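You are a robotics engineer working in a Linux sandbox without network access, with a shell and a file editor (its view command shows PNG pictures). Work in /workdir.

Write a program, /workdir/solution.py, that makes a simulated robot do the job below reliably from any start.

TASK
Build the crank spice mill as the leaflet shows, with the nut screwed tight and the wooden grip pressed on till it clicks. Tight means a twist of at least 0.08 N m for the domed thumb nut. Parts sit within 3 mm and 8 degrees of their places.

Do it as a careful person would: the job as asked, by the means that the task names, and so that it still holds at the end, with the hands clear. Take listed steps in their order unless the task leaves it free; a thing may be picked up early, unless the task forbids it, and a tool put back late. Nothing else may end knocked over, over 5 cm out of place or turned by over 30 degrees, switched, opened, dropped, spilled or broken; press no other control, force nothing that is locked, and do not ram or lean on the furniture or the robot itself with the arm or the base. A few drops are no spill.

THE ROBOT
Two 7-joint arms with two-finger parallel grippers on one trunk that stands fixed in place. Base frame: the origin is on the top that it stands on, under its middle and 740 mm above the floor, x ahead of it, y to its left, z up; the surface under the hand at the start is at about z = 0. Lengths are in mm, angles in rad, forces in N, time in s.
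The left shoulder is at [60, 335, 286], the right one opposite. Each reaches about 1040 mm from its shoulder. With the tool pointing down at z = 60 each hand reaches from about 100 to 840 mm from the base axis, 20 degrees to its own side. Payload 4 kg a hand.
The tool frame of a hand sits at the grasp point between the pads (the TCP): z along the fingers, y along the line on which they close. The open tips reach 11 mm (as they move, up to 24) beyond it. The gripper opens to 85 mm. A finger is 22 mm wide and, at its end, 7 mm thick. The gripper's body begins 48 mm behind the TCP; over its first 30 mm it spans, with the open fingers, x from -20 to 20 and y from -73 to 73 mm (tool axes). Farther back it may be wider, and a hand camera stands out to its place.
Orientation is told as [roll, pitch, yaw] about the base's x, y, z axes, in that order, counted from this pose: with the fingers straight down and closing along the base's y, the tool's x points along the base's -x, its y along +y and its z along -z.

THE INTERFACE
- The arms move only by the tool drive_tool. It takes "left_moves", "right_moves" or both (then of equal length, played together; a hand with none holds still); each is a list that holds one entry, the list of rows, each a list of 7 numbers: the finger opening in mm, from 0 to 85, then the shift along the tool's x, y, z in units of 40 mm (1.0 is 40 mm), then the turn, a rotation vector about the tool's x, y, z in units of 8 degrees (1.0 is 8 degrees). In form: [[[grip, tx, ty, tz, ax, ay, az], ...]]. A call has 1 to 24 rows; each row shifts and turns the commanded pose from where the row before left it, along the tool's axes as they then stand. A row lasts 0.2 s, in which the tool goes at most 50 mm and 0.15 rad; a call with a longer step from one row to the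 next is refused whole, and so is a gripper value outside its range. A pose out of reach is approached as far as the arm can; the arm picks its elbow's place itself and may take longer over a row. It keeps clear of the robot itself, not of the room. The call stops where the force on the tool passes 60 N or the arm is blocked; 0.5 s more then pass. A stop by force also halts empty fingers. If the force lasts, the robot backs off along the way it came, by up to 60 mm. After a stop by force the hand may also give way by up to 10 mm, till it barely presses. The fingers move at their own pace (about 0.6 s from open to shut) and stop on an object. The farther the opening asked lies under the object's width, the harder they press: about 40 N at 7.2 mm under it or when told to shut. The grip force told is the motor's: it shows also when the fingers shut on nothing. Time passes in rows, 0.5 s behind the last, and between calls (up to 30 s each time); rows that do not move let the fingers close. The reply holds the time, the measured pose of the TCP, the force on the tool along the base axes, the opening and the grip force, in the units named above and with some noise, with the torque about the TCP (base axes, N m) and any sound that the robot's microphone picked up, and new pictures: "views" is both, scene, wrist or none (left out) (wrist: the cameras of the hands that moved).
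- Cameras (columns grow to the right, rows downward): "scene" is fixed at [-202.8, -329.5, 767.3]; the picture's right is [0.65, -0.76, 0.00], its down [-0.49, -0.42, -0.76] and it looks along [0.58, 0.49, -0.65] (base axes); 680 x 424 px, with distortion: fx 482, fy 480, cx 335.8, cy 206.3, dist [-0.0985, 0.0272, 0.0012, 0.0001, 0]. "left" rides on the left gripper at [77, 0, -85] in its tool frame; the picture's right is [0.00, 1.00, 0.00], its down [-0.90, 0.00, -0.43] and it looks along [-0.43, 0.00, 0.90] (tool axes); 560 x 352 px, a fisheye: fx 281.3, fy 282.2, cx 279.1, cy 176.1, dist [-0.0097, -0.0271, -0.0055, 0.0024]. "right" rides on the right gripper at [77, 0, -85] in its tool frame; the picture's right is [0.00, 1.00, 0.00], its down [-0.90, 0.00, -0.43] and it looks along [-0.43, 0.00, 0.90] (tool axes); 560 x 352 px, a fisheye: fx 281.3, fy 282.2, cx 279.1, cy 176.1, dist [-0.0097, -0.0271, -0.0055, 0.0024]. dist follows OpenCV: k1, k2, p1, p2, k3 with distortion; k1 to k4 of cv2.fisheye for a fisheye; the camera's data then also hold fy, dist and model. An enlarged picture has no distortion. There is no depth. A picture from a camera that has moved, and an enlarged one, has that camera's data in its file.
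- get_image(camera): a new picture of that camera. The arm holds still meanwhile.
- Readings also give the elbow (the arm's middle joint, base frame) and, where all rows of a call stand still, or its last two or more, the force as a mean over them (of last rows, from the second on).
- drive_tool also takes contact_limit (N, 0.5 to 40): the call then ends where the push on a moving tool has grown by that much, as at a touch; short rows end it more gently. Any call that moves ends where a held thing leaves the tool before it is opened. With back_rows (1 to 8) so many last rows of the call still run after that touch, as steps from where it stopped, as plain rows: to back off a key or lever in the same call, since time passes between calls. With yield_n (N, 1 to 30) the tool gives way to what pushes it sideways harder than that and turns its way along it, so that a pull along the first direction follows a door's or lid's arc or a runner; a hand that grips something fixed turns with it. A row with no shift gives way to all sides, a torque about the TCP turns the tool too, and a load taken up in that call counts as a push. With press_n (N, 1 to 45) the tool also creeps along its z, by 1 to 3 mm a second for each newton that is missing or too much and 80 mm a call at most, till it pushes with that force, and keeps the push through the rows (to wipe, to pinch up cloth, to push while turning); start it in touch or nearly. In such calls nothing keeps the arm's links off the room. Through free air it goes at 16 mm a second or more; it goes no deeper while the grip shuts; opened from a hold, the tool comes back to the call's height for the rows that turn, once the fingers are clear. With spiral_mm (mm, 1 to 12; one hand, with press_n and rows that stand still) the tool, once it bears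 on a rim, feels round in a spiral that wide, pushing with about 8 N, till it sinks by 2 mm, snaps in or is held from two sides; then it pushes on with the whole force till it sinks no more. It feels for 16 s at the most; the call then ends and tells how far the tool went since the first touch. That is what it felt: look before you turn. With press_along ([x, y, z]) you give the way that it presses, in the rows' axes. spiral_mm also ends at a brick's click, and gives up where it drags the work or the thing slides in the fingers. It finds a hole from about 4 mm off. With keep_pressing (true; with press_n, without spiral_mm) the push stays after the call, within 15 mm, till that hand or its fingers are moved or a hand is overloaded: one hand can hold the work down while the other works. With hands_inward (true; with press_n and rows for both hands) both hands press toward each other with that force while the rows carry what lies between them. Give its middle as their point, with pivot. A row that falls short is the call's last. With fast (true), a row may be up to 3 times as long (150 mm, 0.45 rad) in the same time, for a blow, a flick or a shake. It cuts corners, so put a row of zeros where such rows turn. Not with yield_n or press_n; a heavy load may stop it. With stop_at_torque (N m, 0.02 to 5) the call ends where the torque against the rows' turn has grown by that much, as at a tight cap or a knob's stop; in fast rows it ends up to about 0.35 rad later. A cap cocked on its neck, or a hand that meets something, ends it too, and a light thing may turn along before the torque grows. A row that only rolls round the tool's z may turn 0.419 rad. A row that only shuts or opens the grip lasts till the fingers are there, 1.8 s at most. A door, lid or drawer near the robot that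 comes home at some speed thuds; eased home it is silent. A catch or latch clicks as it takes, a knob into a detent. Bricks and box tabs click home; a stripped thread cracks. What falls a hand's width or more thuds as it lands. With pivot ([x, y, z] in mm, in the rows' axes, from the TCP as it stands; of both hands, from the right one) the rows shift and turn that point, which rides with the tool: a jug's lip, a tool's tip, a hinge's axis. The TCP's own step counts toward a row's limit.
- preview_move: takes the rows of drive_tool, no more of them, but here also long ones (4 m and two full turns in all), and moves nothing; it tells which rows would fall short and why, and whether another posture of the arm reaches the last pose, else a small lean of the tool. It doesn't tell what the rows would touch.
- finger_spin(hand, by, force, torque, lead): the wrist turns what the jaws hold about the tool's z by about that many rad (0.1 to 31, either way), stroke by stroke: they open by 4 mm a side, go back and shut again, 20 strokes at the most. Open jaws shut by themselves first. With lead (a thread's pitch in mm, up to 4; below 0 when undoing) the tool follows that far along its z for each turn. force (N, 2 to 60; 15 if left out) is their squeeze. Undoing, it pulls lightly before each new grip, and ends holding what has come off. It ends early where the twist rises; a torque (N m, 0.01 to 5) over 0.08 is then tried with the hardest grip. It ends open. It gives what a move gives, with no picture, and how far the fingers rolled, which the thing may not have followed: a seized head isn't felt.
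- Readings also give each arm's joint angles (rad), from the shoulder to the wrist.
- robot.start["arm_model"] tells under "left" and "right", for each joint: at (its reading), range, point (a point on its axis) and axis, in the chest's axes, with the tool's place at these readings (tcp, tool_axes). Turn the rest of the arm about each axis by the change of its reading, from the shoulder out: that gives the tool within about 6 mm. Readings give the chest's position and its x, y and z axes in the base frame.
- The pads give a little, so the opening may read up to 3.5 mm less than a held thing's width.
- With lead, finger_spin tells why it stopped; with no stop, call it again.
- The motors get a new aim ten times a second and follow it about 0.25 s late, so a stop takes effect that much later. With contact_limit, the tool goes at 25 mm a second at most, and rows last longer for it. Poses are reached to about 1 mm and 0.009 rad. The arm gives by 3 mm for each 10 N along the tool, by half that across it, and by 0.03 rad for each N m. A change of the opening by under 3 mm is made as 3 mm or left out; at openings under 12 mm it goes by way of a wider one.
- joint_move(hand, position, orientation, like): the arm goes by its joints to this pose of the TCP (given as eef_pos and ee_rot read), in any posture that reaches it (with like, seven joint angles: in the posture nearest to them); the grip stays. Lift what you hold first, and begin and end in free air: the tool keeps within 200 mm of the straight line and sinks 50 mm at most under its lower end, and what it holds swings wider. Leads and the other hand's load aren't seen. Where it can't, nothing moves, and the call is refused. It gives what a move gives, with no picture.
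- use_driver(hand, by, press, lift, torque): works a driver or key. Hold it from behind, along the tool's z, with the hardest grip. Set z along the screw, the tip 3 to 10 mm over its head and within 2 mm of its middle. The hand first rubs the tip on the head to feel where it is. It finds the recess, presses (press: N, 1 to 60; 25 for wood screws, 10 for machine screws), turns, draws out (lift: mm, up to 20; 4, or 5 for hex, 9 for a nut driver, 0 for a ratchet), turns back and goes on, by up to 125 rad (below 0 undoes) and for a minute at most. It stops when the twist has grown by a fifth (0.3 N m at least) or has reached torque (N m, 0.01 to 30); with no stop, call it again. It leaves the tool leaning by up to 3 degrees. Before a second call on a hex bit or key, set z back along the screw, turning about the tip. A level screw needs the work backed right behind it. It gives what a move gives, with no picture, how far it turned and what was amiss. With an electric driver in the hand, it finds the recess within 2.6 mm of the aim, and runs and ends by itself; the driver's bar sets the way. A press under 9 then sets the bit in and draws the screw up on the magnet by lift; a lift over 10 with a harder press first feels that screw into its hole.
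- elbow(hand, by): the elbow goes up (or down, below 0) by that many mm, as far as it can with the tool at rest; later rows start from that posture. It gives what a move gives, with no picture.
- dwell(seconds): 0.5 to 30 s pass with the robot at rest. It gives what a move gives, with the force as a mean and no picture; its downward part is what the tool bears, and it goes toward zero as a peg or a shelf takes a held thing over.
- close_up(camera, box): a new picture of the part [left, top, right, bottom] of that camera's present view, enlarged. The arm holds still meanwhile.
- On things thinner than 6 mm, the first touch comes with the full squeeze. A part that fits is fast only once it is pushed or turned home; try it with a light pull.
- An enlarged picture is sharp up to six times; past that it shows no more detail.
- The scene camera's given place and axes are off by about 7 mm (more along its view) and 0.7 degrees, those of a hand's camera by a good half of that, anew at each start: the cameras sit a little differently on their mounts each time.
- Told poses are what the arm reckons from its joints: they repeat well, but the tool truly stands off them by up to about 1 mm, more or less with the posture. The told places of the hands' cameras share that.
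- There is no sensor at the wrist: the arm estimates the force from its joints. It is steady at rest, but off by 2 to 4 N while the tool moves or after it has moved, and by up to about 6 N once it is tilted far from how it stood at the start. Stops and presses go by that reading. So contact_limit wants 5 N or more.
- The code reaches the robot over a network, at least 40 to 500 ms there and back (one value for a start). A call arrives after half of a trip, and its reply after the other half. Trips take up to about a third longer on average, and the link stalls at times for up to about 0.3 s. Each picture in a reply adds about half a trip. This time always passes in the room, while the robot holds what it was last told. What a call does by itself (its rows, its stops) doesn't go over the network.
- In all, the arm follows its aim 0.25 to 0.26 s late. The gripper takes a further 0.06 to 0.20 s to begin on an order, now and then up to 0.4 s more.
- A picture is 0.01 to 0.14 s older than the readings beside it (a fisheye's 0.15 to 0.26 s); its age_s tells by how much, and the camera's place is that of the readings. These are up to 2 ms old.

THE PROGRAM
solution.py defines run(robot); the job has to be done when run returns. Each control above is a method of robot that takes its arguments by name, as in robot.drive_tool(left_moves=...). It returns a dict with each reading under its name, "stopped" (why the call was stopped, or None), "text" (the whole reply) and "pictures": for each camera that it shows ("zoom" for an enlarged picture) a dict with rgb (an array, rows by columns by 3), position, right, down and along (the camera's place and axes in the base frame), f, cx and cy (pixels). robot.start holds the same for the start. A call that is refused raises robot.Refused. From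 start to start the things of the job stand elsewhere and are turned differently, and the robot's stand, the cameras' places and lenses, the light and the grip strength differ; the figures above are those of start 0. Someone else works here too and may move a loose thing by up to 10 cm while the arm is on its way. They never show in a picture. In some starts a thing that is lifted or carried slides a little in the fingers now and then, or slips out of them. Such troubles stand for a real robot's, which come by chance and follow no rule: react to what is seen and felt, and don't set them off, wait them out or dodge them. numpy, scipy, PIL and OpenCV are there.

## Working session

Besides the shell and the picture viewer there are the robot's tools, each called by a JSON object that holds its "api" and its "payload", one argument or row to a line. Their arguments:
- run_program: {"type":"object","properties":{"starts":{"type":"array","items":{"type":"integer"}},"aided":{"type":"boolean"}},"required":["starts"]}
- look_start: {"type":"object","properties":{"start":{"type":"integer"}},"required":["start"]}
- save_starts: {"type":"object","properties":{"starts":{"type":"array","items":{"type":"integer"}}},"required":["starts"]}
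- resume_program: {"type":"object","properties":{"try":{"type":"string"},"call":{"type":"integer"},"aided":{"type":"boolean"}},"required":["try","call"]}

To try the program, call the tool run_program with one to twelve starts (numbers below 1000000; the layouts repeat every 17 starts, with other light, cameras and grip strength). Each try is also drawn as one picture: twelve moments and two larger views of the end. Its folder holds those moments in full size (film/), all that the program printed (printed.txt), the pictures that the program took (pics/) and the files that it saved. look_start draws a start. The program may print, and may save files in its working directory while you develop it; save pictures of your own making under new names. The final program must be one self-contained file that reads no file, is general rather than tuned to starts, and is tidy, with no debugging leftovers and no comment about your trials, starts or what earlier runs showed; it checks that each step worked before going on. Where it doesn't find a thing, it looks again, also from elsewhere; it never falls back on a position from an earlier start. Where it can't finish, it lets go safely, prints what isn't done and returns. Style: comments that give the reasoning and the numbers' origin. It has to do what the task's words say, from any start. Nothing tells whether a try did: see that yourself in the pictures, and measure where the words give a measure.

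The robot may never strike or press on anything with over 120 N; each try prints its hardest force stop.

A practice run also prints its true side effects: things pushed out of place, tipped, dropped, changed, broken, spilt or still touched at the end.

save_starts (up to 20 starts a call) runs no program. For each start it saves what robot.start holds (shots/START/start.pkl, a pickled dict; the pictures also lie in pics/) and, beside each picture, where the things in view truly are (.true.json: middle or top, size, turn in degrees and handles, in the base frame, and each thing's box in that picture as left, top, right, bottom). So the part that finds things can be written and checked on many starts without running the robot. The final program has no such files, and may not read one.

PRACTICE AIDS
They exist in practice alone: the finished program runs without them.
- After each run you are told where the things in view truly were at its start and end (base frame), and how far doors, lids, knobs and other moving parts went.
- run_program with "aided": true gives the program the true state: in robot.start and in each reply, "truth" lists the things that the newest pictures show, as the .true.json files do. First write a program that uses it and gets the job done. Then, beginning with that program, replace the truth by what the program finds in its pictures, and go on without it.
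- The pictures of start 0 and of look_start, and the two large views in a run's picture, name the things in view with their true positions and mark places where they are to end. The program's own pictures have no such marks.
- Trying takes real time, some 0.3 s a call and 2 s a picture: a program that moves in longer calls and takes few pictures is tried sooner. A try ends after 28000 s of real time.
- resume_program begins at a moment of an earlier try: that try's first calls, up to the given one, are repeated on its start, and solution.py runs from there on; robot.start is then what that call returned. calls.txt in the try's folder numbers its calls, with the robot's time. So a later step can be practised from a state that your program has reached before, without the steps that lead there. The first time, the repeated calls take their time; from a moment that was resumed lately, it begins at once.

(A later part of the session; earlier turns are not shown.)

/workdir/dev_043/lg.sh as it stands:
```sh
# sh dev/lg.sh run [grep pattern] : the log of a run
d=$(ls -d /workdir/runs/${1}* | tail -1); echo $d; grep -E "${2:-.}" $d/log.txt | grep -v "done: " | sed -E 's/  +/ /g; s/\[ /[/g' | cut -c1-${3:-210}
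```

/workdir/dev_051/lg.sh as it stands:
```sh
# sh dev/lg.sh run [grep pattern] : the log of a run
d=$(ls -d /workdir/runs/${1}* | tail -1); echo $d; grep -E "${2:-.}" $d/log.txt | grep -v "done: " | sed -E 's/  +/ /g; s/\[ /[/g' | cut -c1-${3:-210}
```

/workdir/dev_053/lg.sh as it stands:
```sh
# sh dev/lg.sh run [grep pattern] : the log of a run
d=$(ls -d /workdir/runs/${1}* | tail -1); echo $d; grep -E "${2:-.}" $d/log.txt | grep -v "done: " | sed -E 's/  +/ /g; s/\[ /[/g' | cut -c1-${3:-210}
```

{"api": "run_program", "payload": {
  "starts": [150,151,152,153,154,155,156,157,158,159,160,161]
}}

```text
start 150: the program ran to its end; ended at 1486 s after 675 calls; force stops 0; side effects: none; picture: runs/054_start150/film.png
truly, at the start (base frame, mm): mill body middle [365.0, -110.0, 43.0], turned -91.0 degrees; grounds drawer middle [259.0, 101.0, 24.0], turned -89.0 degrees; ring burr middle [241.0, 227.0, 19.0], turned -96.0 degrees; burr spindle middle [450.0, 67.0, 78.0], turned -95.0 degrees; brass hopper middle [390.0, 173.0, 29.0], turned -95.0 degrees; hopper cover middle [303.0, -336.0, 17.0], turned 101.0 degrees; spacer collar middle [401.0, -280.0, 10.0], turned -90.0 degrees; setting ring middle [401.0, -335.0, 9.0], turned -90.0 degrees; crank arm middle [398.0, -433.0, 24.0], turned 1.0 degrees; domed thumb nut middle [401.0, -393.0, 14.0], turned -90.0 degrees; crank grip middle [170.0, -342.0, 17.0], turned -121.0 degrees; crank tray middle [376.0, -335.0, 7.0], turned -90.0 degrees; leaflet middle [636.0, -110.0, 133.0], turned -90.0 degrees; burr tray middle [355.0, 126.0, 8.0], turned -95.0 degrees
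truly, at the end (base frame, mm): mill body middle [401.0, -110.0, 43.0], turned -91.0 degrees; grounds drawer middle [381.0, -110.0, 32.0], turned -91.0 degrees; ring burr middle [400.0, -110.0, 83.0], turned -165.0 degrees; burr spindle middle [401.0, -110.0, 125.0], turned 88.0 degrees; brass hopper middle [400.0, -110.0, 111.0], turned -125.0 degrees; hopper cover middle [401.0, -110.0, 143.0], turned 72.0 degrees; setting ring middle [401.0, -110.0, 174.0], turned 57.0 degrees; crank arm middle [399.0, -149.0, 187.0], turned -91.0 degrees; domed thumb nut middle [400.0, -110.0, 197.0], turned -127.0 degrees; crank grip middle [398.0, -190.0, 194.0], turned -81.0 degrees; crank tray middle [376.0, -335.0, 7.0], turned -90.0 degrees
trouble: the cover is not where it was measured
the cover is not where it was
the mill is built

start 151: the program ran to its end; ended at 1705 s after 689 calls; force stops 0; side effects: none; picture: runs/054_start151/film.png
truly, at the start (base frame, mm): mill body middle [318.0, 90.0, 43.0], turned -180.0 degrees; grounds drawer middle [253.0, 296.0, 24.0], turned -96.0 degrees; ring burr middle [255.0, 401.0, 19.0], turned -96.0 degrees; burr spindle middle [432.0, 275.0, 78.0], turned -96.0 degrees; brass hopper middle [374.0, 383.0, 29.0], turned -96.0 degrees; hopper cover middle [296.0, -105.0, 17.0], turned -90.0 degrees; spacer collar middle [401.0, -80.0, 10.0], turned -90.0 degrees; setting ring middle [401.0, -135.0, 9.0], turned -90.0 degrees; crank arm middle [405.0, -120.0, 26.0], turned 134.0 degrees; domed thumb nut middle [401.0, -193.0, 14.0], turned -90.0 degrees; crank grip middle [180.0, -112.0, 17.0], turned 15.0 degrees; burr tray middle [338.0, 336.0, 8.0], turned -96.0 degrees; crank tray middle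 [376.0, -135.0, 7.0], turned -90.0 degrees; leaflet middle [647.0, 110.0, 133.0], turned -90.0 degrees
truly, at the end (base frame, mm): mill body middle [402.0, 87.0, 43.0], turned -89.0 degrees; grounds drawer middle [382.0, 87.0, 32.0], turned -89.0 degrees; ring burr middle [401.0, 88.0, 83.0], turned 165.0 degrees; burr spindle middle [402.0, 87.0, 125.0], turned 90.0 degrees; brass hopper middle [401.0, 88.0, 111.0], turned -126.0 degrees; hopper cover middle [402.0, 87.0, 143.0], turned -15.0 degrees; spacer collar middle [402.0, 87.0, 162.0], turned -83.0 degrees; setting ring middle [402.0, 87.0, 174.0], turned 13.0 degrees; crank arm middle [403.0, 48.0, 187.0], turned -89.0 degrees; domed thumb nut middle [402.0, 87.0, 197.0], turned -138.0 degrees; crank grip middle [404.0, 8.0, 194.0], turned -19.0 degrees; burr tray middle [338.0, 336.0, 8.0], turned -96.0 degrees; crank tray middle [376.0, -135.0, 7.0], turned -90.0 degrees
the mill is built

start 152: the program ran to its end; ended at 1397 s after 633 calls; force stops 0; side effects: none; picture: runs/054_start152/film.png
truly, at the start (base frame, mm): mill body middle [314.0, -89.0, 43.0], turned 131.0 degrees; grounds drawer middle [242.0, 101.0, 24.0], turned -88.0 degrees; ring burr middle [199.0, 201.0, 19.0], turned 59.0 degrees; burr spindle middle [421.0, 107.0, 78.0], turned -88.0 degrees; brass hopper middle [348.0, 205.0, 29.0], turned -88.0 degrees; hopper cover middle [206.0, -343.0, 17.0], turned -84.0 degrees; spacer collar middle [308.0, -306.0, 10.0], turned -84.0 degrees; setting ring middle [314.0, -361.0, 9.0], turned -84.0 degrees; crank arm middle [379.0, -384.0, 25.0], turned 124.0 degrees; domed thumb nut middle [320.0, -418.0, 14.0], turned -84.0 degrees; crank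 grip middle [169.0, -429.0, 21.0], turned -69.0 degrees; leaflet middle [595.0, -131.0, 133.0], turned -90.0 degrees; burr tray middle [320.0, 154.0, 8.0], turned -88.0 degrees; crank tray middle [289.0, -364.0, 7.0], turned -84.0 degrees
truly, at the end (base frame, mm): mill body middle [401.0, -92.0, 43.0], turned -89.0 degrees; grounds drawer middle [381.0, -92.0, 32.0], turned -89.0 degrees; ring burr middle [401.0, -92.0, 83.0], turned 134.0 degrees; burr spindle middle [402.0, -92.0, 125.0], turned 91.0 degrees; brass hopper middle [401.0, -93.0, 111.0], turned -100.0 degrees; hopper cover middle [401.0, -92.0, 143.0], turned -99.0 degrees; spacer collar middle [402.0, -92.0, 162.0], turned -88.0 degrees; setting ring middle [402.0, -93.0, 174.0], turned -114.0 degrees; crank arm middle [403.0, -132.0, 187.0], turned -89.0 degrees; domed thumb nut middle [402.0, -93.0, 198.0], turned -105.0 degrees; crank grip middle [404.0, -172.0, 194.0], turned 113.0 degrees; crank tray middle [289.0, -363.0, 7.0], turned -84.0 degrees
the mill is built

start 153: the program ran to its end; ended at 1607 s after 615 calls; force stops 0; side effects: none; picture: runs/054_start153/film.png
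truly, at the start (base frame, mm): mill body middle [433.0, 171.0, 43.0], turned -81.0 degrees; grounds drawer middle [266.0, 397.0, 24.0], turned -94.0 degrees; ring burr middle [274.0, 538.0, 19.0], turned 164.0 degrees; burr spindle middle [445.0, 384.0, 78.0], turned -94.0 degrees; brass hopper middle [383.0, 489.0, 29.0], turned -94.0 degrees; hopper cover middle [260.0, 6.0, 17.0], turned -94.0 degrees; spacer collar middle [367.0, 25.0, 10.0], turned -94.0 degrees; setting ring middle [363.0, -30.0, 9.0], turned -94.0 degrees; crank arm middle [490.0, -120.0, 22.0], turned -68.0 degrees; domed thumb nut middle [360.0, -88.0, 14.0], turned -94.0 degrees; crank grip middle [226.0, -95.0, 21.0], turned -46.0 degrees; crank tray middle [338.0, -29.0, 7.0], turned -94.0 degrees; leaflet middle [624.0, 164.0, 133.0], turned -90.0 degrees; burr tray middle [349.0, 441.0, 8.0], turned -94.0 degrees
truly, at the end (base frame, mm): mill body middle [402.0, 173.0, 43.0], turned -90.0 degrees; grounds drawer middle [382.0, 173.0, 32.0], turned -90.0 degrees; ring burr middle [402.0, 173.0, 83.0], turned 29.0 degrees; burr spindle middle [402.0, 173.0, 125.0], turned -1.0 degrees; brass hopper middle [402.0, 173.0, 111.0], turned -127.0 degrees; hopper cover middle [402.0, 173.0, 143.0], turned 12.0 degrees; setting ring middle [402.0, 173.0, 174.0], turned 28.0 degrees; crank arm middle [401.0, 134.0, 187.0], turned -92.0 degrees; domed thumb nut middle [402.0, 173.0, 197.0], turned 14.0 degrees; crank grip middle [400.0, 94.0, 194.0], turned 18.0 degrees; burr tray middle [349.0, 441.0, 8.0], turned -94.0 degrees; crank tray middle [338.0, -28.0, 7.0], turned -94.0 degrees
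the mill is built

start 154: the program ran to its end; ended at 1342 s after 631 calls; force stops 0; side effects: none; picture: runs/054_start154/film.png
truly, at the start (base frame, mm): mill body middle [353.0, -101.0, 43.0], turned 40.0 degrees; grounds drawer middle [254.0, 119.0, 24.0], turned -97.0 degrees; ring burr middle [266.0, 237.0, 19.0], turned -159.0 degrees; burr spindle middle [433.0, 96.0, 78.0], turned -97.0 degrees; brass hopper middle [376.0, 204.0, 29.0], turned -97.0 degrees; hopper cover middle [240.0, -328.0, 17.0], turned -86.0 degrees; spacer collar middle [343.0, -296.0, 10.0], turned -86.0 degrees; setting ring middle [347.0, -350.0, 9.0], turned -86.0 degrees; crank arm middle [448.0, -292.0, 20.0], turned -96.0 degrees; domed thumb nut middle [352.0, -408.0, 14.0], turned -86.0 degrees; crank grip middle [223.0, -413.0, 21.0], turned 115.0 degrees; crank tray middle [322.0, -352.0, 7.0], turned -86.0 degrees; leaflet middle [640.0, -128.0, 133.0], turned -88.0 degrees; burr tray middle [340.0, 159.0, 8.0], turned -97.0 degrees
truly, at the end (base frame, mm): mill body middle [403.0, -102.0, 43.0], turned -90.0 degrees; grounds drawer middle [384.0, -101.0, 32.0], turned -90.0 degrees; ring burr middle [404.0, -102.0, 83.0], turned 172.0 degrees; burr spindle middle [404.0, -102.0, 125.0], turned 1.0 degrees; brass hopper middle [404.0, -102.0, 111.0], turned -158.0 degrees; hopper cover middle [404.0, -102.0, 143.0], turned -71.0 degrees; spacer collar middle [404.0, -102.0, 163.0], turned -109.0 degrees; setting ring middle [404.0, -102.0, 174.0], turned -156.0 degrees; crank arm middle [405.0, -142.0, 187.0], turned -89.0 degrees; domed thumb nut middle [404.0, -103.0, 197.0], turned -103.0 degrees; crank grip middle [405.0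, -182.0, 194.0], turned -23.0 degrees; crank tray middle [323.0, -352.0, 7.0], turned -86.0 degrees
the mill is built

start 155: the program ran to its end; ended at 1448 s after 675 calls; force stops 0; side effects: none; picture: runs/054_start155/film.png
truly, at the start (base frame, mm): mill body middle [370.0, -104.0, 43.0], turned -83.0 degrees; grounds drawer middle [287.0, 122.0, 24.0], turned -179.0 degrees; ring burr middle [149.0, 154.0, 15.0], turned -180.0 degrees; burr spindle middle [476.0, 80.0, 78.0], turned -90.0 degrees; brass hopper middle [406.0, 180.0, 29.0], turned -90.0 degrees; hopper cover middle [274.0, -316.0, 18.0], turned -88.0 degrees; spacer collar middle [401.0, -280.0, 10.0], turned -90.0 degrees; setting ring middle [401.0, -335.0, 9.0], turned -90.0 degrees; crank arm middle [511.0, -448.0, 12.0], turned 2.0 degrees; domed thumb nut middle [401.0, -393.0, 14.0], turned -90.0 degrees; crank grip middle [193.0, -397.0, 17.0], turned 105.0 degrees; crank tray middle [376.0, -335.0, 7.0], turned -90.0 degrees; leaflet middle [642.0, -111.0, 133.0], turned -91.0 degrees; burr tray middle [376.0, 130.0, 8.0], turned -90.0 degrees
truly, at the end (base frame, mm): mill body middle [369.0, -104.0, 43.0], turned -83.0 degrees; grounds drawer middle [349.0, -107.0, 32.0], turned -83.0 degrees; ring burr middle [369.0, -103.0, 83.0], turned 105.0 degrees; burr spindle middle [369.0, -103.0, 125.0], turned 95.0 degrees; brass hopper middle [369.0, -103.0, 111.0], turned -105.0 degrees; hopper cover middle [369.0, -103.0, 143.0], turned -58.0 degrees; spacer collar middle [369.0, -103.0, 162.0], turned -179.0 degrees; setting ring middle [369.0, -103.0, 174.0], turned 34.0 degrees; crank arm middle [374.0, -142.0, 187.0], turned -84.0 degrees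; domed thumb nut middle [370.0, -103.0, 197.0], turned -116.0 degrees; crank grip middle [378.0, -182.0, 194.0], turned 66.0 degrees; crank tray middle [376.0, -335.0, 7.0], turned -90.0 degrees
trouble: the drawer is not where it was measured
the drawer is not where it was
the mill is built

start 156: the program ran to its end; ended at 1436 s after 649 calls; force stops 0; side effects: none; picture: runs/054_start156/film.png
truly, at the start (base frame, mm): mill body middle [440.0, -131.0, 43.0], turned -73.0 degrees; grounds drawer middle [251.0, 50.0, 24.0], turned -93.0 degrees; ring burr middle [247.0, 155.0, 19.0], turned -93.0 degrees; burr spindle middle [431.0, 39.0, 78.0], turned -93.0 degrees; brass hopper middle [367.0, 143.0, 29.0], turned -93.0 degrees; hopper cover middle [305.0, -312.0, 17.0], turned -36.0 degrees; spacer collar middle [401.0, -280.0, 10.0], turned -90.0 degrees; setting ring middle [401.0, -335.0, 9.0], turned -90.0 degrees; crank arm middle [489.0, -314.0, 25.0], turned -84.0 degrees; domed thumb nut middle [401.0, -393.0, 14.0], turned -90.0 degrees; crank grip middle [207.0, -342.0, 17.0], turned -165.0 degrees; crank tray middle [376.0, -335.0, 7.0], turned -90.0 degrees; leaflet middle [636.0, -110.0, 133.0], turned -90.0 degrees; burr tray middle [334.0, 95.0, 8.0], turned -93.0 degrees
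truly, at the end (base frame, mm): mill body middle [403.0, -132.0, 43.0], turned -90.0 degrees; grounds drawer middle [384.0, -132.0, 32.0], turned -90.0 degrees; ring burr middle [403.0, -133.0, 83.0], turned -165.0 degrees; burr spindle middle [403.0, -134.0, 125.0], turned 0.0 degrees; brass hopper middle [403.0, -133.0, 111.0], turned -94.0 degrees; hopper cover middle [403.0, -133.0, 143.0], turned 39.0 degrees; spacer collar middle [403.0, -134.0, 162.0], turned 41.0 degrees; setting ring middle [403.0, -134.0, 174.0], turned -117.0 degrees; crank arm middle [404.0, -174.0, 187.0], turned -89.0 degrees; domed thumb nut middle [403.0, -135.0, 198.0], turned 73.0 degrees; crank grip middle [405.0, -214.0, 193.0], turned 105.0 degrees; crank tray middle [376.0, -335.0, 7.0], turned -90.0 degrees
the mill is built

start 157: the program ran to its end; ended at 1358 s after 605 calls; force stops 0; side effects: none; picture: runs/054_start157/film.png
truly, at the start (base frame, mm): mill body middle [319.0, 72.0, 43.0], turned 83.0 degrees; grounds drawer middle [258.0, 306.0, 24.0], turned -96.0 degrees; ring burr middle [225.0, 426.0, 19.0], turned 105.0 degrees; burr spindle middle [436.0, 286.0, 78.0], turned -96.0 degrees; brass hopper middle [378.0, 393.0, 29.0], turned -96.0 degrees; hopper cover middle [289.0, -94.0, 17.0], turned 61.0 degrees; spacer collar middle [401.0, -80.0, 10.0], turned -90.0 degrees; setting ring middle [401.0, -135.0, 9.0], turned -90.0 degrees; crank arm middle [473.0, -144.0, 16.0], turned 0.0 degrees; domed thumb nut middle [401.0, -193.0, 14.0], turned -90.0 degrees; crank grip middle [141.0, -203.0, 17.0], turned 6.0 degrees; crank tray middle [376.0, -135.0, 7.0], turned -90.0 degrees; leaflet middle [636.0, 90.0, 133.0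], turned -90.0 degrees; burr tray middle [342.0, 347.0, 8.0], turned -96.0 degrees
truly, at the end (base frame, mm): mill body middle [402.0, 69.0, 43.0], turned -89.0 degrees; grounds drawer middle [382.0, 69.0, 32.0], turned -89.0 degrees; ring burr middle [402.0, 69.0, 83.0], turned 105.0 degrees; burr spindle middle [402.0, 69.0, 125.0], turned 89.0 degrees; brass hopper middle [402.0, 70.0, 111.0], turned -141.0 degrees; hopper cover middle [402.0, 70.0, 143.0], turned 166.0 degrees; spacer collar middle [402.0, 69.0, 162.0], turned 26.0 degrees; setting ring middle [402.0, 69.0, 174.0], turned -28.0 degrees; crank arm middle [402.0, 30.0, 187.0], turned -90.0 degrees; domed thumb nut middle [402.0, 69.0, 197.0], turned 34.0 degrees; crank grip middle [401.0, -10.0, 195.0], turned 89.0 degrees; burr tray middle [342.0, 347.0, 8.0], turned -96.0 degrees; crank tray middle [376.0, -135.0, 7.0], turned -90.0 degrees
the mill is built

start 158: the program ran to its end; ended at 1552 s after 669 calls; force stops 0; side effects: none; picture: runs/054_start158/film.png
truly, at the start (base frame, mm): mill body middle [291.0, 194.0, 43.0], turned -159.0 degrees; grounds drawer middle [196.0, 380.0, 24.0], turned -90.0 degrees; ring burr middle [4.0, 473.0, 15.0], turned 4.0 degrees; burr spindle middle [376.0, 380.0, 78.0], turned -90.0 degrees; brass hopper middle [306.0, 480.0, 29.0], turned -90.0 degrees; hopper cover middle [196.0, -5.0, 17.0], turned -90.0 degrees; spacer collar middle [301.0, 20.0, 10.0], turned -90.0 degrees; setting ring middle [301.0, -35.0, 9.0], turned -90.0 degrees; crank arm middle [233.0, 80.0, 14.0], turned 178.0 degrees; domed thumb nut middle [301.0, -93.0, 14.0], turned -90.0 degrees; crank grip middle [108.0, 6.0, 17.0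], turned 131.0 degrees; crank tray middle [276.0, -35.0, 7.0], turned -90.0 degrees; leaflet middle [542.0, 194.0, 133.0], turned -91.0 degrees; burr tray middle [276.0, 430.0, 8.0], turned -90.0 degrees
truly, at the end (base frame, mm): mill body middle [339.0, 193.0, 43.0], turned -90.0 degrees; grounds drawer middle [320.0, 192.0, 32.0], turned -90.0 degrees; ring burr middle [339.0, 193.0, 83.0], turned -86.0 degrees; burr spindle middle [340.0, 193.0, 125.0], turned 0.0 degrees; brass hopper middle [340.0, 193.0, 111.0], turned 0.0 degrees; hopper cover middle [340.0, 193.0, 143.0], turned -150.0 degrees; setting ring middle [340.0, 193.0, 174.0], turned -150.0 degrees; crank arm middle [340.0, 154.0, 187.0], turned -90.0 degrees; domed thumb nut middle [340.0, 193.0, 197.0], turned 175.0 degrees; crank grip middle [340.0, 113.0, 194.0], turned 102.0 degrees; burr tray middle [276.0, 430.0, 8.0], turned -90.0 degrees; crank tray middle [276.0, -35.0, 7.0], turned -90.0 degrees
the mill is built

start 159: the program ran to its end; ended at 1568 s after 707 calls; force stops 0; side effects: none; picture: runs/054_start159/film.png
truly, at the start (base frame, mm): mill body middle [407.0, -102.0, 43.0], turned -171.0 degrees; grounds drawer middle [296.0, 80.0, 24.0], turned -90.0 degrees; ring burr middle [168.0, 134.0, 15.0], turned 50.0 degrees; burr spindle middle [476.0, 80.0, 78.0], turned -90.0 degrees; brass hopper middle [406.0, 180.0, 29.0], turned -90.0 degrees; hopper cover middle [255.0, -307.0, 17.0], turned -19.0 degrees; spacer collar middle [375.0, -305.0, 10.0], turned -91.0 degrees; setting ring middle [373.0, -360.0, 9.0], turned -91.0 degrees; crank arm middle [464.0, -432.0, 24.0], turned -147.0 degrees; domed thumb nut middle [372.0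, -418.0, 14.0], turned -91.0 degrees; crank grip middle [232.0, -423.0, 21.0], turned 135.0 degrees; crank tray middle [348.0, -359.0, 7.0], turned -91.0 degrees; leaflet middle [646.0, -122.0, 133.0], turned -91.0 degrees; burr tray middle [376.0, 130.0, 8.0], turned -90.0 degrees
truly, at the end (base frame, mm): mill body middle [402.0, -90.0, 43.0], turned -90.0 degrees; grounds drawer middle [382.0, -89.0, 32.0], turned -90.0 degrees; ring burr middle [401.0, -90.0, 83.0], turned -24.0 degrees; burr spindle middle [402.0, -90.0, 125.0], turned 177.0 degrees; brass hopper middle [402.0, -90.0, 111.0], turned -90.0 degrees; hopper cover middle [402.0, -90.0, 143.0], turned -80.0 degrees; spacer collar middle [402.0, -91.0, 162.0], turned 70.0 degrees; setting ring middle [402.0, -91.0, 174.0], turned 1.0 degrees; crank arm middle [401.0, -130.0, 187.0], turned -93.0 degrees; domed thumb nut middle [402.0, -91.0, 197.0], turned 26.0 degrees; crank grip middle [399.0, -170.0, 194.0], turned 119.0 degrees; crank tray middle [348.0, -359.0, 7.0], turned -91.0 degrees
trouble: the pictures of the body don't agree
the mill is built

start 160: the program ran to its end; ended at 1396 s after 631 calls; force stops 0; side effects: none; picture: runs/054_start160/film.png
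truly, at the start (base frame, mm): mill body middle [397.0, 95.0, 43.0], turned -125.0 degrees; grounds drawer middle [296.0, 332.0, 24.0], turned 176.0 degrees; ring burr middle [168.0, 340.0, 15.0], turned -129.0 degrees; burr spindle middle [476.0, 280.0, 78.0], turned -90.0 degrees; brass hopper middle [406.0, 380.0, 29.0], turned -90.0 degrees; hopper cover middle [296.0, -105.0, 17.0], turned -90.0 degrees; spacer collar middle [401.0, -80.0, 10.0], turned -90.0 degrees; setting ring middle [401.0, -135.0, 9.0], turned -90.0 degrees; crank arm middle [404.0, -51.0, 20.0], turned -169.0 degrees; domed thumb nut middle [401.0, -193.0, 14.0], turned -90.0 degrees; crank grip middle [142.0, -188.0, 17.0], turned -144.0 degrees; crank tray middle [376.0, -135.0, 7.0], turned -90.0 degrees; leaflet middle [645.0, 97.0, 133.0], turned -89.0 degrees; burr tray middle [376.0, 330.0, 8.0], turned -90.0 degrees
truly, at the end (base frame, mm): mill body middle [400.0, 96.0, 43.0], turned -91.0 degrees; grounds drawer middle [380.0, 96.0, 32.0], turned -91.0 degrees; ring burr middle [400.0, 96.0, 83.0], turned 157.0 degrees; burr spindle middle [400.0, 96.0, 125.0], turned 4.0 degrees; brass hopper middle [400.0, 96.0, 111.0], turned -120.0 degrees; hopper cover middle [400.0, 96.0, 143.0], turned 30.0 degrees; setting ring middle [400.0, 96.0, 173.0], turned -15.0 degrees; crank arm middle [397.0, 136.0, 187.0], turned 95.0 degrees; domed thumb nut middle [286.0, -215.0, 15.0], turned 70.0 degrees; crank grip middle [142.0, -188.0, 17.0], turned -144.0 degrees; burr tray middle [376.0, 330.0, 8.0], turned -90.0 degrees; crank tray middle [376.0, -135.0, 7.0], turned -90.0 degrees
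trouble: the drawer is not where it was measured
the drawer is not where it was
trouble: the right hand fell 107 mm and 0.81 rad short (stopped in row 6 (right hand): the held thing left the
the nut is not where it was
trouble: no hand can get at the nut
trouble: no hand can get at the nut
trouble: no hand can get at the nut
trouble: no hand can get at the nut
trouble: no hand can get at the nut
not done: screw the nut tight; press the grip on; point the crank

start 161: the program ran to its end; ended at 2265 s after 954 calls; force stops 0; side effects: none; picture: runs/054_start161/film.png
truly, at the start (base frame, mm): mill body middle [345.0, 169.0, 43.0], turned 67.0 degrees; grounds drawer middle [296.0, 380.0, 24.0], turned -90.0 degrees; ring burr middle [186.0, 423.0, 15.0], turned -162.0 degrees; burr spindle middle [476.0, 380.0, 78.0], turned -90.0 degrees; brass hopper middle [406.0, 480.0, 29.0], turned -90.0 degrees; hopper cover middle [296.0, -5.0, 17.0], turned -90.0 degrees; spacer collar middle [401.0, 20.0, 10.0], turned -90.0 degrees; setting ring middle [401.0, -35.0, 9.0], turned -90.0 degrees; crank arm middle [495.0, -104.0, 24.0], turned -116.0 degrees; domed thumb nut middle [401.0, -93.0, 14.0], turned -90.0 degrees; crank grip middle [187.0, -123.0, 17.0], turned 171.0 degrees; crank tray middle [376.0, -35.0, 7.0], turned -90.0 degrees; burr tray middle [376.0, 430.0, 8.0], turned -90.0 degrees; leaflet middle [644.0, 204.0, 133.0], turned -90.0 degrees
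truly, at the end (base frame, mm): mill body middle [403.0, 169.0, 43.0], turned -90.0 degrees; grounds drawer middle [383.0, 168.0, 32.0], turned -90.0 degrees; ring burr middle [402.0, 169.0, 83.0], turned 122.0 degrees; burr spindle middle [403.0, 169.0, 125.0], turned 179.0 degrees; brass hopper middle [402.0, 169.0, 111.0], turned -150.0 degrees; hopper cover middle [403.0, 169.0, 143.0], turned 30.0 degrees; spacer collar middle [403.0, 169.0, 162.0], turned 15.0 degrees; setting ring middle [403.0, 168.0, 174.0], turned 32.0 degrees; crank arm middle [401.0, 129.0, 187.0], turned -92.0 degrees; domed thumb nut middle [402.0, 168.0, 197.0], turned 17.0 degrees; crank grip middle [400.0, 89.0, 194.0], turned -68.0 degrees; burr tray middle [376.0, 430.0, 8.0], turned -90.0 degrees; crank tray middle [376.0, -35.0, 7.0], turned -90.0 degrees
the crank is not where it was
the mill is built
```

```bash
cd /workdir; grep -l LEANT runs/054*/log.txt; sh dev/lg.sh 054_start160 '.' 200 | sed -n '/STEP 10/,$p' | head -34; sh dev/lg.sh 054_start161 '.' 160 | sed -n '/STEP 9/,/STEP 10/p' | head -40;  sh dev/lg.sh 054_start159 '.' 160 | head -8; cat dev/p9c_handler.py
```

```text
[472 v111 992s] STEP 10 real 1273s
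[479 v113 1014s] crank [0.59 0.66] [399.6 96.2 180.3][1.1 7.3 94.4] 
[485 v115 1029s] inspect right nut True [0.54 0.62] [401.1 -192.7 4. ][0. 0. 0.] 
[485 v115 1029s] grasp nut right cost 0.0 [401.1 -192.7 29.5][180. 0. -90.] open 38.3 strain 0.0
[494 v117 1041s] held nut w 24.1 [0.7] [401.6 -192.4 3.2][-3.7 -0.7 -0.2] J [0.6 0.6 0.4 2.1 -0.5 0.5 -1.5] 
[496 v117 1046s] STOP drive_tool stopped in row 6 (right hand): the held thing left the tool; the commanded pose is now the measured one
[496 v117 1046s] SHORT right [0.8 0.5 0.4 2. -0.3 0.7 -1.4] model [0.5 0.4 0. 2. 0. 0.7 -1.7] goal [394.4 -54.6 162.3][-179.9 0. -22.6] [0.7 0.5 0. 1.8 -0. 0.9 -1.1] time: 1045.9 | right joints allow 
[496 v117 1046s] trouble: the right hand fell 107 mm and 0.81 rad short (stopped in row 6 (right hand): the held thing left the tool; the commanded pose is now the measured one)
[496 v117 1046s] at arrived < go < go < cross < travel < put_on < screw_nut_on < attempt [('left', '[296.5 560. 245.6][-179.9 0. 44.1]', 23.1), ('right', '[398.9 -149.6 113.5][-179.7 0. -68.8]', 0.0)]
[496 v117 1046s] load nut [399. -149.2 88. ][0. -0.3 21.2] 
[504 v119 1061s] inspect left body True [0.55 0.6 ] [399.9 96. 0. ][0. 0. -90.7] 
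[511 v121 1081s] crank [0.59 0.65] [399.4 96.3 180.2][1.2 7. 94.3] 
[518 v124 1098s] inspect right nut False [0.04 0.03 0.04] [399.2 -151. 7.3][-11.8 4.5 35.4] 
[518 v124 1098s] the nut is not where it was
[518 v124 1098s] seek nut
[518 v124 1098s] round nut [398.99 -149.24 0. ] 
[532 v129 1136s] inspect left nut True [0.51 0.47 0.43] [276.3 -212.4 16.9][88.4 -7.9 71. ] 
[532 v129 1136s] trouble: no hand can get at the nut
[532 v129 1136s] at blocker < pick < fetch < put_on < screw_nut_on < attempt [('left', '[283.1 -215.8 80.8][179.8 0.2 12.6]', 84.7), ('right', '[384.5 -389.1 245.6][-179.8 0.1 -10.2]', 85.3)]
[538 v131 1149s] inspect left body True [0.55 0.56] [399.9 95.9 0. ][0. 0. -90.7] 
[545 v133 1168s] crank [0.59 0.66] [399.4 96.4 180.3][1.2 7.3 94.4] 
[555 v136 1196s] inspect left nut True [0.49 0.46 0.42] [276.5 -211.2 15.6][-89.9 27.5 -117.2] 
[555 v136 1196s] trouble: no hand can get at the nut
[555 v136 1196s] at blocker < pick < fetch < put_on < screw_nut_on < attempt [('left', '[284.1 -215.5 81.2][180. 0.1 12.6]', 84.7), ('right', '[383.7 -388.6 245.7][179.7 -0.1 -10.5]', 85.3)]
[561 v138 1209s] inspect left body True [0.58 0.58] [399.8 95.8 0. ][0. 0. -90.7] 
[568 v140 1228s] crank [0.6 0.67] [399.3 96.2 180.1][1.2 7.5 94.4] 
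[578 v143 1256s] inspect left nut True [0.46 0.44 0.51] [275.8 -214.3 15.9][87.1 21.2 82.9] 
[578 v143 1256s] trouble: no hand can get at the nut
[578 v143 1256s] at blocker < pick < fetch < put_on < screw_nut_on < attempt [('left', '[284.2 -215.6 81.4][-179.8 -0.1 12.6]', 84.7), ('right', '[384.5 -388.7 245.1][-179.9 0.1 -10.2]', 85.3)]
[584 v145 1268s] inspect left body True [0.58 0.62] [399.8 95.8 0. ][0. 0. -90.7] 
[591 v147 1288s] crank [0.59 0.67] [399.3 96.4 180. ][1.2 7.2 94.3] 
[602 v150 1317s] inspect left nut True [0.48 0.42 0.52] [275.9 -214.3 16.8][-62.7 84.3 -69.1] 
[602 v150 1317s] trouble: no hand can get at the nut
[602 v150 1317s] at blocker < pick < fetch < put_on < screw_nut_on < attempt [('left', '[283.9 -215.1 82.5][179.8 0. 12.5]', 84.7), ('right', '[384.7 -388.6 245.1][-179.8 0. -10.4]', 85.3)]
[726 v226 1665s] STEP 9 real 2037s
[734 v229 1682s] inspect right crank True [0.72 0.69 0.6 ] [512. -69.2 12.4][0. -0.2 -116.2] 
[734 v229 1682s] grasp crank right cost 1.03 [498.3 -97. 40.7][180. -14.1 63.8] open 26.6 strain 0.0
[748 v231 1703s] held crank w 12.0 [0.75] [512.5 -69.2 12.9][0.7 -1.1 -116.2] J [0.5 0.7 0.1 1.9 -0.6 0.4 1.2] 
[751 v232 1708s] check crank 0.71 
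[752 v233 1708s] entry [0.77] [402.3 168.8 51. ][0. 0. 144.4] 
[758 v233 1718s] lower False [402.2 168. 190. ][-0.2 0.1 -125.4] F [3.6 0.9 3.2]
[764 v233 1728s] lower False [402.2 169.1 178.6][-0.3 -0.3 -125.4] F [2.2 -1.1 5. ]
[770 v233 1736s] release crank [402.2 168.5 179.6][0. 0.2 -89.9] J [0.9 0.6 0.1 1.4 -0.3 1. 0.9]
[772 v233 1738s] STEP 10 real 2139s
/workdir/runs/054_start159
[0 v0 0s] STEP 0 real 0s
[5 v1 14s] swung left [0.8 0.1 -0. 1.9 0. 1.1 -0. ]
[6 v1 23s] swung right [-0.7 0.1 0.1 1.9 -0. 1.1 0. ]
[66 v33 120s] trouble: the pictures of the body don't agree
[66 v33 120s] at survey < attempt [('left', '[296.2 559.9 245.1][180. 0. 44.2]', 85.2), ('right', '[372. -500.3 249.4][179.9 0.1 -28.8]', 85.2)]
[127 v66 219s] body [320.5 -65.2 0. ][0. 0. 9.]
[127 v66 219s] leaflet [551.5 -118.8 -0. ][0. 0. -91.8]

# ======================================================================================
# Taking things up and setting them down
# ======================================================================================

TOUCH = 6.0  # N; the force reading wanders by up to 4 N in a move
PAD = 11.0  # half a pad's width; things are held that far in from the fingertips as well
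LEANS = (0, -0.25, 0.25, -0.45, 0.45, -0.65, 0.65)
# The yaws and leans at which a turned part that lies on its side is taken from above. With
# the first two it can be stood up, as the camera clears the bench both before and after.
FROM_ABOVE = ((0, -0.72), (np.pi, 0.85), (0, -1.2), (np.pi, 1.2), (0, -1.57), (np.pi, 1.57),
              (0, -1.9), (np.pi, 1.9))
RESTING = 1.5  # the cost of setting a thing down to take it anew, against strain and lean
# How wide a round thing is where it is pinched, and how far over its foot the fingertips
# end: that keeps them off what it will sit on.
PINCHES = {"ring burr": (52, 20.5), "cover": (24, 15.5), "collar": (18, 2.5),
           "setting ring": (35, 2), "nut": (23.3, 2), "grip": (27.8, 10)}
# How far a held thing may have slid along, and turned about, these axes: the level one in the
# pads' plane, the line on which they close, and the one along which its weight pulls.
SLIP = (1.0, 0.4, 3.0, 0.015, 0.1, 0.015)
RUN_UP = Box((-60, 60), (-195, 0), (6, 60))  # the room that the drawer needs before the body

Grasp = collections.namedtuple("Grasp", "cost tool width")


def pinch(point, yaw, lean, width, cost=0.0):
    """A grasp with the pads' middle over a point and their lowest corner at its height."""
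    axes = downward(yaw, lean)
    pad = np.add(point, PAD * (np.cos(lean) + abs(np.sin(lean))) * UP)
    return Grasp(cost + abs(lean), pose(axes, pad - (tip_reach(width) - PAD) * axes[:, 2]), width)


def grasps(name, toppled=False):
    """The ways to take a thing; the tool's poses are in the thing's frame."""
    if name == "hopper":  # wider than the jaws: pinch its rim, along the slope of its wall
        return [Grasp(0.0, pose(turn(np.cross(UP, outward) * 0.33) @ downward(yaw),
                                45 * outward + 47.2 * UP), 6.7)
                for yaw in circle(16)
                for outward in (level(yaw + np.pi / 2), level(yaw - np.pi / 2))]
    if name == "body":  # between the hole in its top and one of its sides
        return [Grasp(0.0, pose(downward(side + yaw), 35.6 * level(side) + 89 * UP), 34.5)
                for side in circle(4) for yaw in (-np.pi / 2, np.pi / 2)]
    if name == "drawer":  # just behind its front, as it goes in, or else where it balances
        found = [pinch([0, y, height], yaw, lean, 78, 0.1 * (y < 42) + 0.5 * (height > 8))
                 for height in (8, 17)  # the higher grasps clear a tray's rim
                 for lean in LEANS for y in (14, 28, 42) for yaw in (-np.pi / 2, np.pi / 2)]
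        # Where the hand has no room over it, it can be fetched out by one of its walls.
        walls = (0, 84, 0), (-37, 42, np.pi / 2), (37, 42, np.pi / 2)
        return found + [pinch([x, y, 10], along + yaw, lean, 4.0, RESTING)
                        for x, y, along in walls for yaw in (0, np.pi) for lean in LEANS]
    if name == "spindle" and toppled:  # by its shaft, where that is well off the bench
        return [pinch([0, 0, 62], yaw, lean, 8.0) for yaw, lean in FROM_ABOVE]
    if name == "spindle":  # by its square
        return [pinch([0, 0, 127], yaw, lean, 5.9) for yaw in circle(4) for lean in LEANS[:5]]
    if name == "crank":  # best by its eye, with its whole length in the camera's view
        found = [pinch([x, 0, height], yaw, lean, 11.6 if x else 17.8,
                       x / 100 + 0.15 * (bool(x) == bool(yaw)) + 0.2 * height)
                 for x in (0, 28, 44, 58) for yaw in (0, np.pi) for lean in LEANS
                 for height in (1.0, 2.5)]
        # Where it lies along a rim or rolled against one, it can be fetched out by its pin.
        return found + [pinch([PIN[0], 0, height], yaw, lean, 6.0, 0.6 + height / 20)
                        for yaw in (-np.pi / 2, np.pi / 2) for height in (7.5, 13)
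                        for lean in ((-0.8, 0.8) if toppled else LEANS)]
    width, height = PINCHES[name]
    return [pinch(height * UP, yaw, lean, width, RESTING * (abs(lean) > LYING))
            for yaw, lean in (FROM_ABOVE if toppled else itertools.product(circle(24), LEANS))]


def retreat(tool, opening, points):
    """The step back along the fingers that puts their tips 12 mm over these points, or so far
    short of them."""
    beyond = points - carry(tool, tip_reach(opening) * UP)
    over = (12 + beyond[:, 2].max()) / max(-tool[2, 2], 0.01)
    return pose(None, -min(over, 12 - np.min(beyond @ tool[:3, 2])) * UP)


def tightness(room):
    """The cost of working with so many mm to spare."""
    return np.inf if room < 1.0 else max(0.0, 8 - room) / 7


class Load:
    """A thing in a gripper. `hold` is its pose in the tool's frame."""

    def __init__(self, arm, name, home, view):
        self.arm, self.name, self.shape = arm, name, SHAPES[name]
        self.home, self.width = home, arm.width
        self.hold = self.taken = inverse(arm.pose) @ home
        # One picture tells distance poorly, but with much the same error each time. So later
        # fits are compared with this one, made while the thing still stands at a known height.
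        self.seen = self.fitted(view)

    @property
    def frame(self):
        return self.arm.pose @ self.hold

    def lost(self):
        return self.arm.width < self.width - 2.5

    def bounds(self):
        return Placed(self.shape.box, self.hold[:3, 3], self.hold[:3, :3])

    def fitted(self, view, drop=0.0, swing=0.0):
        """The fit, in the tool's frame, of the thing after a slide by about `drop` mm or a swing
        by about that angle. The hopper swings about its rim, the rest in the pads' plane."""
        closing = view.tool[:3, 1]
        across = unit(np.cross(closing, UP))
        axes = np.stack([across, closing, np.cross(across, closing)], axis=1)
        on_rim = self.name == "hopper"
        pads = carry(view.tool, (tip_reach(self.width) - PAD) * UP)
        start = (pose(turn(swing * (across if on_rim else closing)), pads - drop * axes[:, 2])
                 @ shifted(view.tool @ self.taken, -pads))
        found = fit(self.shape, start, [view], range(6), 1.5, axes=axes,
                    sway=np.multiply(SLIP, [1, 3, 1, 3, 1, 1] if on_rim else 1))
        found.frame = inverse(view.tool) @ found.frame
        return found

    def check(self):
        """Look whether the thing has slid in the fingers, and follow it if it has."""
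        view = self.arm.zoom(self.shape.surround(self.frame))
        found = self.fitted(view)
        # Edges that lie close together can pass for each other, so a slide has to fit better,
        # and a swing better still.
        swings = itertools.product((0, 3), (-0.2, -0.13, -0.07, 0.07, 0.13, 0.2))
        for margin, moves in ((0.08, [(drop, 0) for drop in range(-6, 22, 3)]), (0.13, swings)):
            other = max((self.fitted(view, *move) for move in moves), key=share_of)
            found = other if other.share > found.share + margin else found
        if found.share < 0.5 * self.seen.share:
            raise Trouble(f"the {self.name} doesn't show in the fingers as it did")
        before, after = (carry(each.frame, self.shape.cloud) for each in (self.seen, found))
        across = np.cross(after - before, unit(before - self.arm.mount[:3, 3]))
        slid = np.linalg.norm(across, axis=1).mean() > 0.5
        self.hold = found.frame @ inverse(self.seen.frame) @ self.taken if slid else self.taken


class Handler(Finder):
    """Picks things up so that they can be used, if need be by way of a rest on the bench."""

    def __init__(self, robot):
        super().__init__(robot)
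        self.site = None  # the body's pose for the building
        self.tried = []  # the grasps of the present step, as (arm, the tool's pose)

    def seating(self, arm, name, hold, width):
        """The cost of putting a thing that is held so in its place, and its poses on the way."""
        raise NotImplementedError

    def loose(self):
        """The things that may be moved out of the way; the spindle needs its socket."""
        return [name for name in self.places
                if name not in ("spindle", "body", *FURNITURE, *self.built)]

    def reaching(self, arm, tool):
        """The cost of taking something with the tool there: near, upright grasps are best, and
        one that has just been tried gives way to others."""
        if arm.strain(tool) > STRAIN_LIMIT:
            return np.inf
        gaps = [gap(tool, earlier) for other, earlier in self.tried if other is arm]
        return (arm.effort(tool) + 2 * max(0, angle_between(tool[:3, 2], -UP) - 0.7)
                + sum(0.6 if angle < 0.4 else 0.2 for distance, angle in gaps if distance < 50))

    def plan(self, name, for_use, without=()):
        """The best (arm, grasp, opening) for a thing, or None."""
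        frame, best = self.places[name], (np.inf, None)
        toppled = tilt(frame) > LYING
        obstacles = {arm: self.obstacles(arm, (name, *without)) for arm in self.rig.arms}
        options = [(grasp.cost + self.reaching(arm, frame @ grasp.tool), arm, grasp)
                   for arm in self.rig.arms for grasp in grasps(name, toppled)]
        for cost, arm, grasp in sorted(options, key=cost_of):
            if cost >= best[0]:
                break
            tool = frame @ grasp.tool
            lack = max(0, 0.6 - self.headroom(gripper(grasp.width), tool))
            if lack > 9 * toppled:  # a toppled thing may be taken nearer to the pads' edges
                continue
            tool = shifted(tool, lack * UP)
            grasp = grasp._replace(tool=inverse(frame) @ tool)
            squeeze, opening = min(
                (extra + tightness(self.clearance(gripper(opening) + gripper(grasp.width)[4:],
                                                  tool, obstacles[arm])), opening)
                for spare, extra in ((15, 0), (7, 0.2))
                for opening in [min(WIDE_OPEN, grasp.width + spare)])
            before = tool @ retreat(tool, opening, carry(frame, SHAPES[name].cloud))
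            cost += (squeeze + 0.5 * max(0, arm.strain(shifted(tool, 80 * UP)) - 0.5)
                     + tightness(self.clearance(gripper(WIDE_OPEN), before, obstacles[arm])))
            if for_use and cost < best[0]:
                cost += min(RESTING * (1 + len(self.tried)),
                            self.seating(arm, name, inverse(grasp.tool), grasp.width)[0])
            if cost < best[0]:
                best = cost, (arm, grasp, opening)
        return best[1]

    def blocker(self, name, plan):
        """The loose thing that lies on this one or leaves no room for the fingers, if any."""
        shape, frame = SHAPES[name], self.places[name]
        loose = [other for other in self.loose() if other != name]
        for other in loose if name in PINCHES else ():
            points = carry(self.places[other], SHAPES[other].cloud) - carry(frame, shape.middle)
            if np.any(np.linalg.norm(points[points[:, 2] > 0, :2], axis=1) < shape.high[0] - 1):
                return other
        if plan is None:
            for other in sorted(loose, key=lambda other: gap(frame, self.places[other])[0])[:2]:
                if self.plan(name, False, [other]):
                    return other
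            raise Trouble(f"no hand can get at the {name}")
        return None

    def pick(self, name, for_use=True):
        """Take a thing up, and return the arm that holds it."""
        if name not in self.places:
            self.seek(name)
        plan = self.plan(name, for_use)
        if plan:  # measure it with the camera of the hand that takes it, and from the same side
            self.locate(name, plan[0], heading(-(self.places[name] @ plan[1].tool)[:3, 0]))
        else:
            self.locate(name)
        plan = self.plan(name, for_use)
        blocker = self.blocker(name, plan)
        if blocker and for_use:
            self.set_down(self.pick(blocker, False))
            return self.pick(name)
        if plan is None:
            raise Trouble(f"no hand can get at the {name}")
        arm, grasp, opening = plan
        self.tried.append((arm, self.places[name] @ grasp.tool))
        self.grasp(name, arm, grasp, opening)
        arm.go(shifted(arm.aim, 25 * UP), step=8)
        return arm

    def grasp(self, name, arm, grasp, opening):
        shape = SHAPES[name]

        def glance(frame, doubt, free=SLIDE):
            view = arm.zoom(shape.surround(frame))
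            found = fit(shape, frame, [view], free, doubt, self.bench.neighbours(name, frame),
                        sway=(3, 3, 1.5, 0.1, 0.1, 0.1))
            if found.share < 0.7 * SIGHTED:
                raise Trouble(f"the {name} is not where it was measured")
            return found.frame, view

        tool = self.places[name] @ grasp.tool
        back = retreat(tool, opening, carry(self.places[name], shape.cloud))
        self.travel(arm, tool @ back, opening)
        self.places[name], _ = glance(self.places[name], 2.0)
        tool = self.places[name] @ grasp.tool
        arm.go(tool @ back, rest=1)
        arm.settle(tool @ back, within=0.6)
        if arm.drive(arm.aim @ inverse(back), step=4, contact_limit=TOUCH + 2, rest=1):
            arm.go(arm.aim @ back, step=10)
            raise Trouble(f"the fingers met something on their way down to the {name}")
        arm.settle(tool, within=0.4)
        arm.jaws(grasp.width - 8 if name == "drawer" else 0)
        try:
            if not -3.5 < arm.width - grasp.width < 2.5:
                raise Trouble(f"the jaws shut to {arm.width:.1f} mm on the {name}")
            free = {"crank": range(6), "spindle": SLIDE + TILT, "drawer": SLIDE + SWIVEL,
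                    "body": SLIDE + SWIVEL}.get(name, SLIDE)
            free = range(6) if tilt(self.places[name]) > ASKEW else free
            frame, view = glance(arm.pose @ inverse(grasp.tool), 1.5, free)
        except Trouble:
            arm.jaws(opening)
            arm.go(arm.aim @ back, step=10)
            raise
        arm.load = Load(arm, name, frame, view)
        del self.places[name]

    def lower(self, arm, by, step=2.5):
        """Go straight down till a touch. True if there was one."""
        stopped = arm.drive(shifted(arm.aim, -by * UP), step=step, contact_limit=TOUCH, rest=2)
        self.still_held(arm)
        return bool(stopped)

    def still_held(self, arm):
        if arm.load and arm.load.lost():
            raise Trouble(f"the {arm.load.name} has slipped out of the fingers")

    def release(self, arm):
        """Let go, and draw the fingers back along themselves till they are clear of the thing."""
        load, frame = arm.load, arm.load.frame
        arm.jaws(load.width + 11)
        self.places[load.name], arm.load = frame, None
        arm.go(arm.aim @ retreat(arm.aim, arm.opening, carry(frame, load.shape.cloud)),
               step=10, rest=2)

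    def resting_place(self, arm, takers):
        """A free place from which one of these arms easily takes the held thing again. What
        can't be stood up as it is held is laid down with room for a grasp that allows it."""
        load, best = arm.load, (np.inf, None)
        stances = [] if load.name == "spindle" else [pose()]  # it stands only in its socket
        if tilt(load.home) > ASKEW:
            stances += [shifted(stance, -3 * UP) for stance in toppled_stances(load.name)[:1]]
        if not stances:
            return load.home
        body, obstacles = self.places["body"], self.obstacles(arm)
        if load.name != "drawer" and "drawer" not in self.built:
            obstacles = np.vstack([obstacles, carry(self.site, RUN_UP.surface(15.0))])
        blocks, outline = gripper(min(WIDE_OPEN, load.width + 11)), [load.shape.box]

        def standing_up(frame):
            tools = [frame @ grasp.tool for grasp in grasps(load.name, True)[:2]]
            return 2 * RESTING + min(
                min(self.reaching(taker, tool) for taker in takers)
                + tightness(self.clearance(gripper(60), tool, obstacles) - 10) for tool in tools)

        ahead = body[:3, 3] - [170, 0, 0]
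        spots = [np.array([x, body[1, 3] + aside, 0]) for x in range(150, 451, 30)
                 for aside in range(-330, 331, 30)]
        costs = [np.linalg.norm(spot - ahead) / 600 + min(
            taker.effort(pose(downward(taker.easy_yaw(spot)), spot + 25 * UP))
            for taker in takers) for spot in spots]
        options = sorted(zip(costs, spots), key=cost_of)
        for stance, (cost, spot) in itertools.product(stances, options):
            lying, centring = tilt(stance) > LYING, carry(stance, load.shape.middle) * [-1, -1, 0]
            for yaw in circle(12) if cost + 0.3 + 2 * RESTING * lying < best[0] else ():
                frame = (pose(about_z(yaw), spot + self.bench.floor(spot) * UP)
                         @ shifted(stance, centring))
                tool = frame @ inverse(load.hold)
                total = cost + self.reaching(arm, tool)
                if total < best[0] and self.headroom(blocks, tool) > -1:
                    total += tightness(min(self.clearance(outline, frame, obstacles) - 20,
                                           self.clearance(blocks, tool, obstacles)))
                    total += standing_up(frame) if lying and total < best[0] else 0
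                    best = min(best, (total, frame), key=cost_of)
        if best[1] is None:
            raise Trouble(f"there is no room to set the {load.name} down")
        return best[1]

    def set_down(self, arm, takers=()):
        name, frame = arm.load.name, self.resting_place(arm, takers or self.rig.arms)
        hover = shifted(frame, 20 * UP)
        self.travel(arm, hover @ inverse(arm.load.hold))
        arm.load.check()
        arm.go(hover @ inverse(arm.load.hold), rest=1)
        self.lower(arm, 21)
        self.release(arm)
        self.places[name] = frame  # one that has touched early by a corner has settled since

    def fetch(self, name):
        """Get a thing into a hand that can put it in its place. Returns that arm."""
        for _ in range(4):
            arm = next((arm for arm in self.rig.arms if arm.load), None) or self.pick(name)
            load = arm.load
            # What lay askew is measured better once it has been stood up, if it can stand.
            steady = tilt(load.home) < ASKEW or name in ("spindle", "crank")
            if (load.name == name and steady
                    and self.seating(arm, name, load.hold, load.width)[0] < np.inf):
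                return arm
            self.set_down(arm, [taker for taker in self.rig.arms if load.name == name and any(
                self.seating(taker, name, inverse(grasp.tool), grasp.width)[0] < 1
                for grasp in grasps(name)[:28])])
        raise Trouble(f"the {name} can't be taken in a way that suits its place")
```

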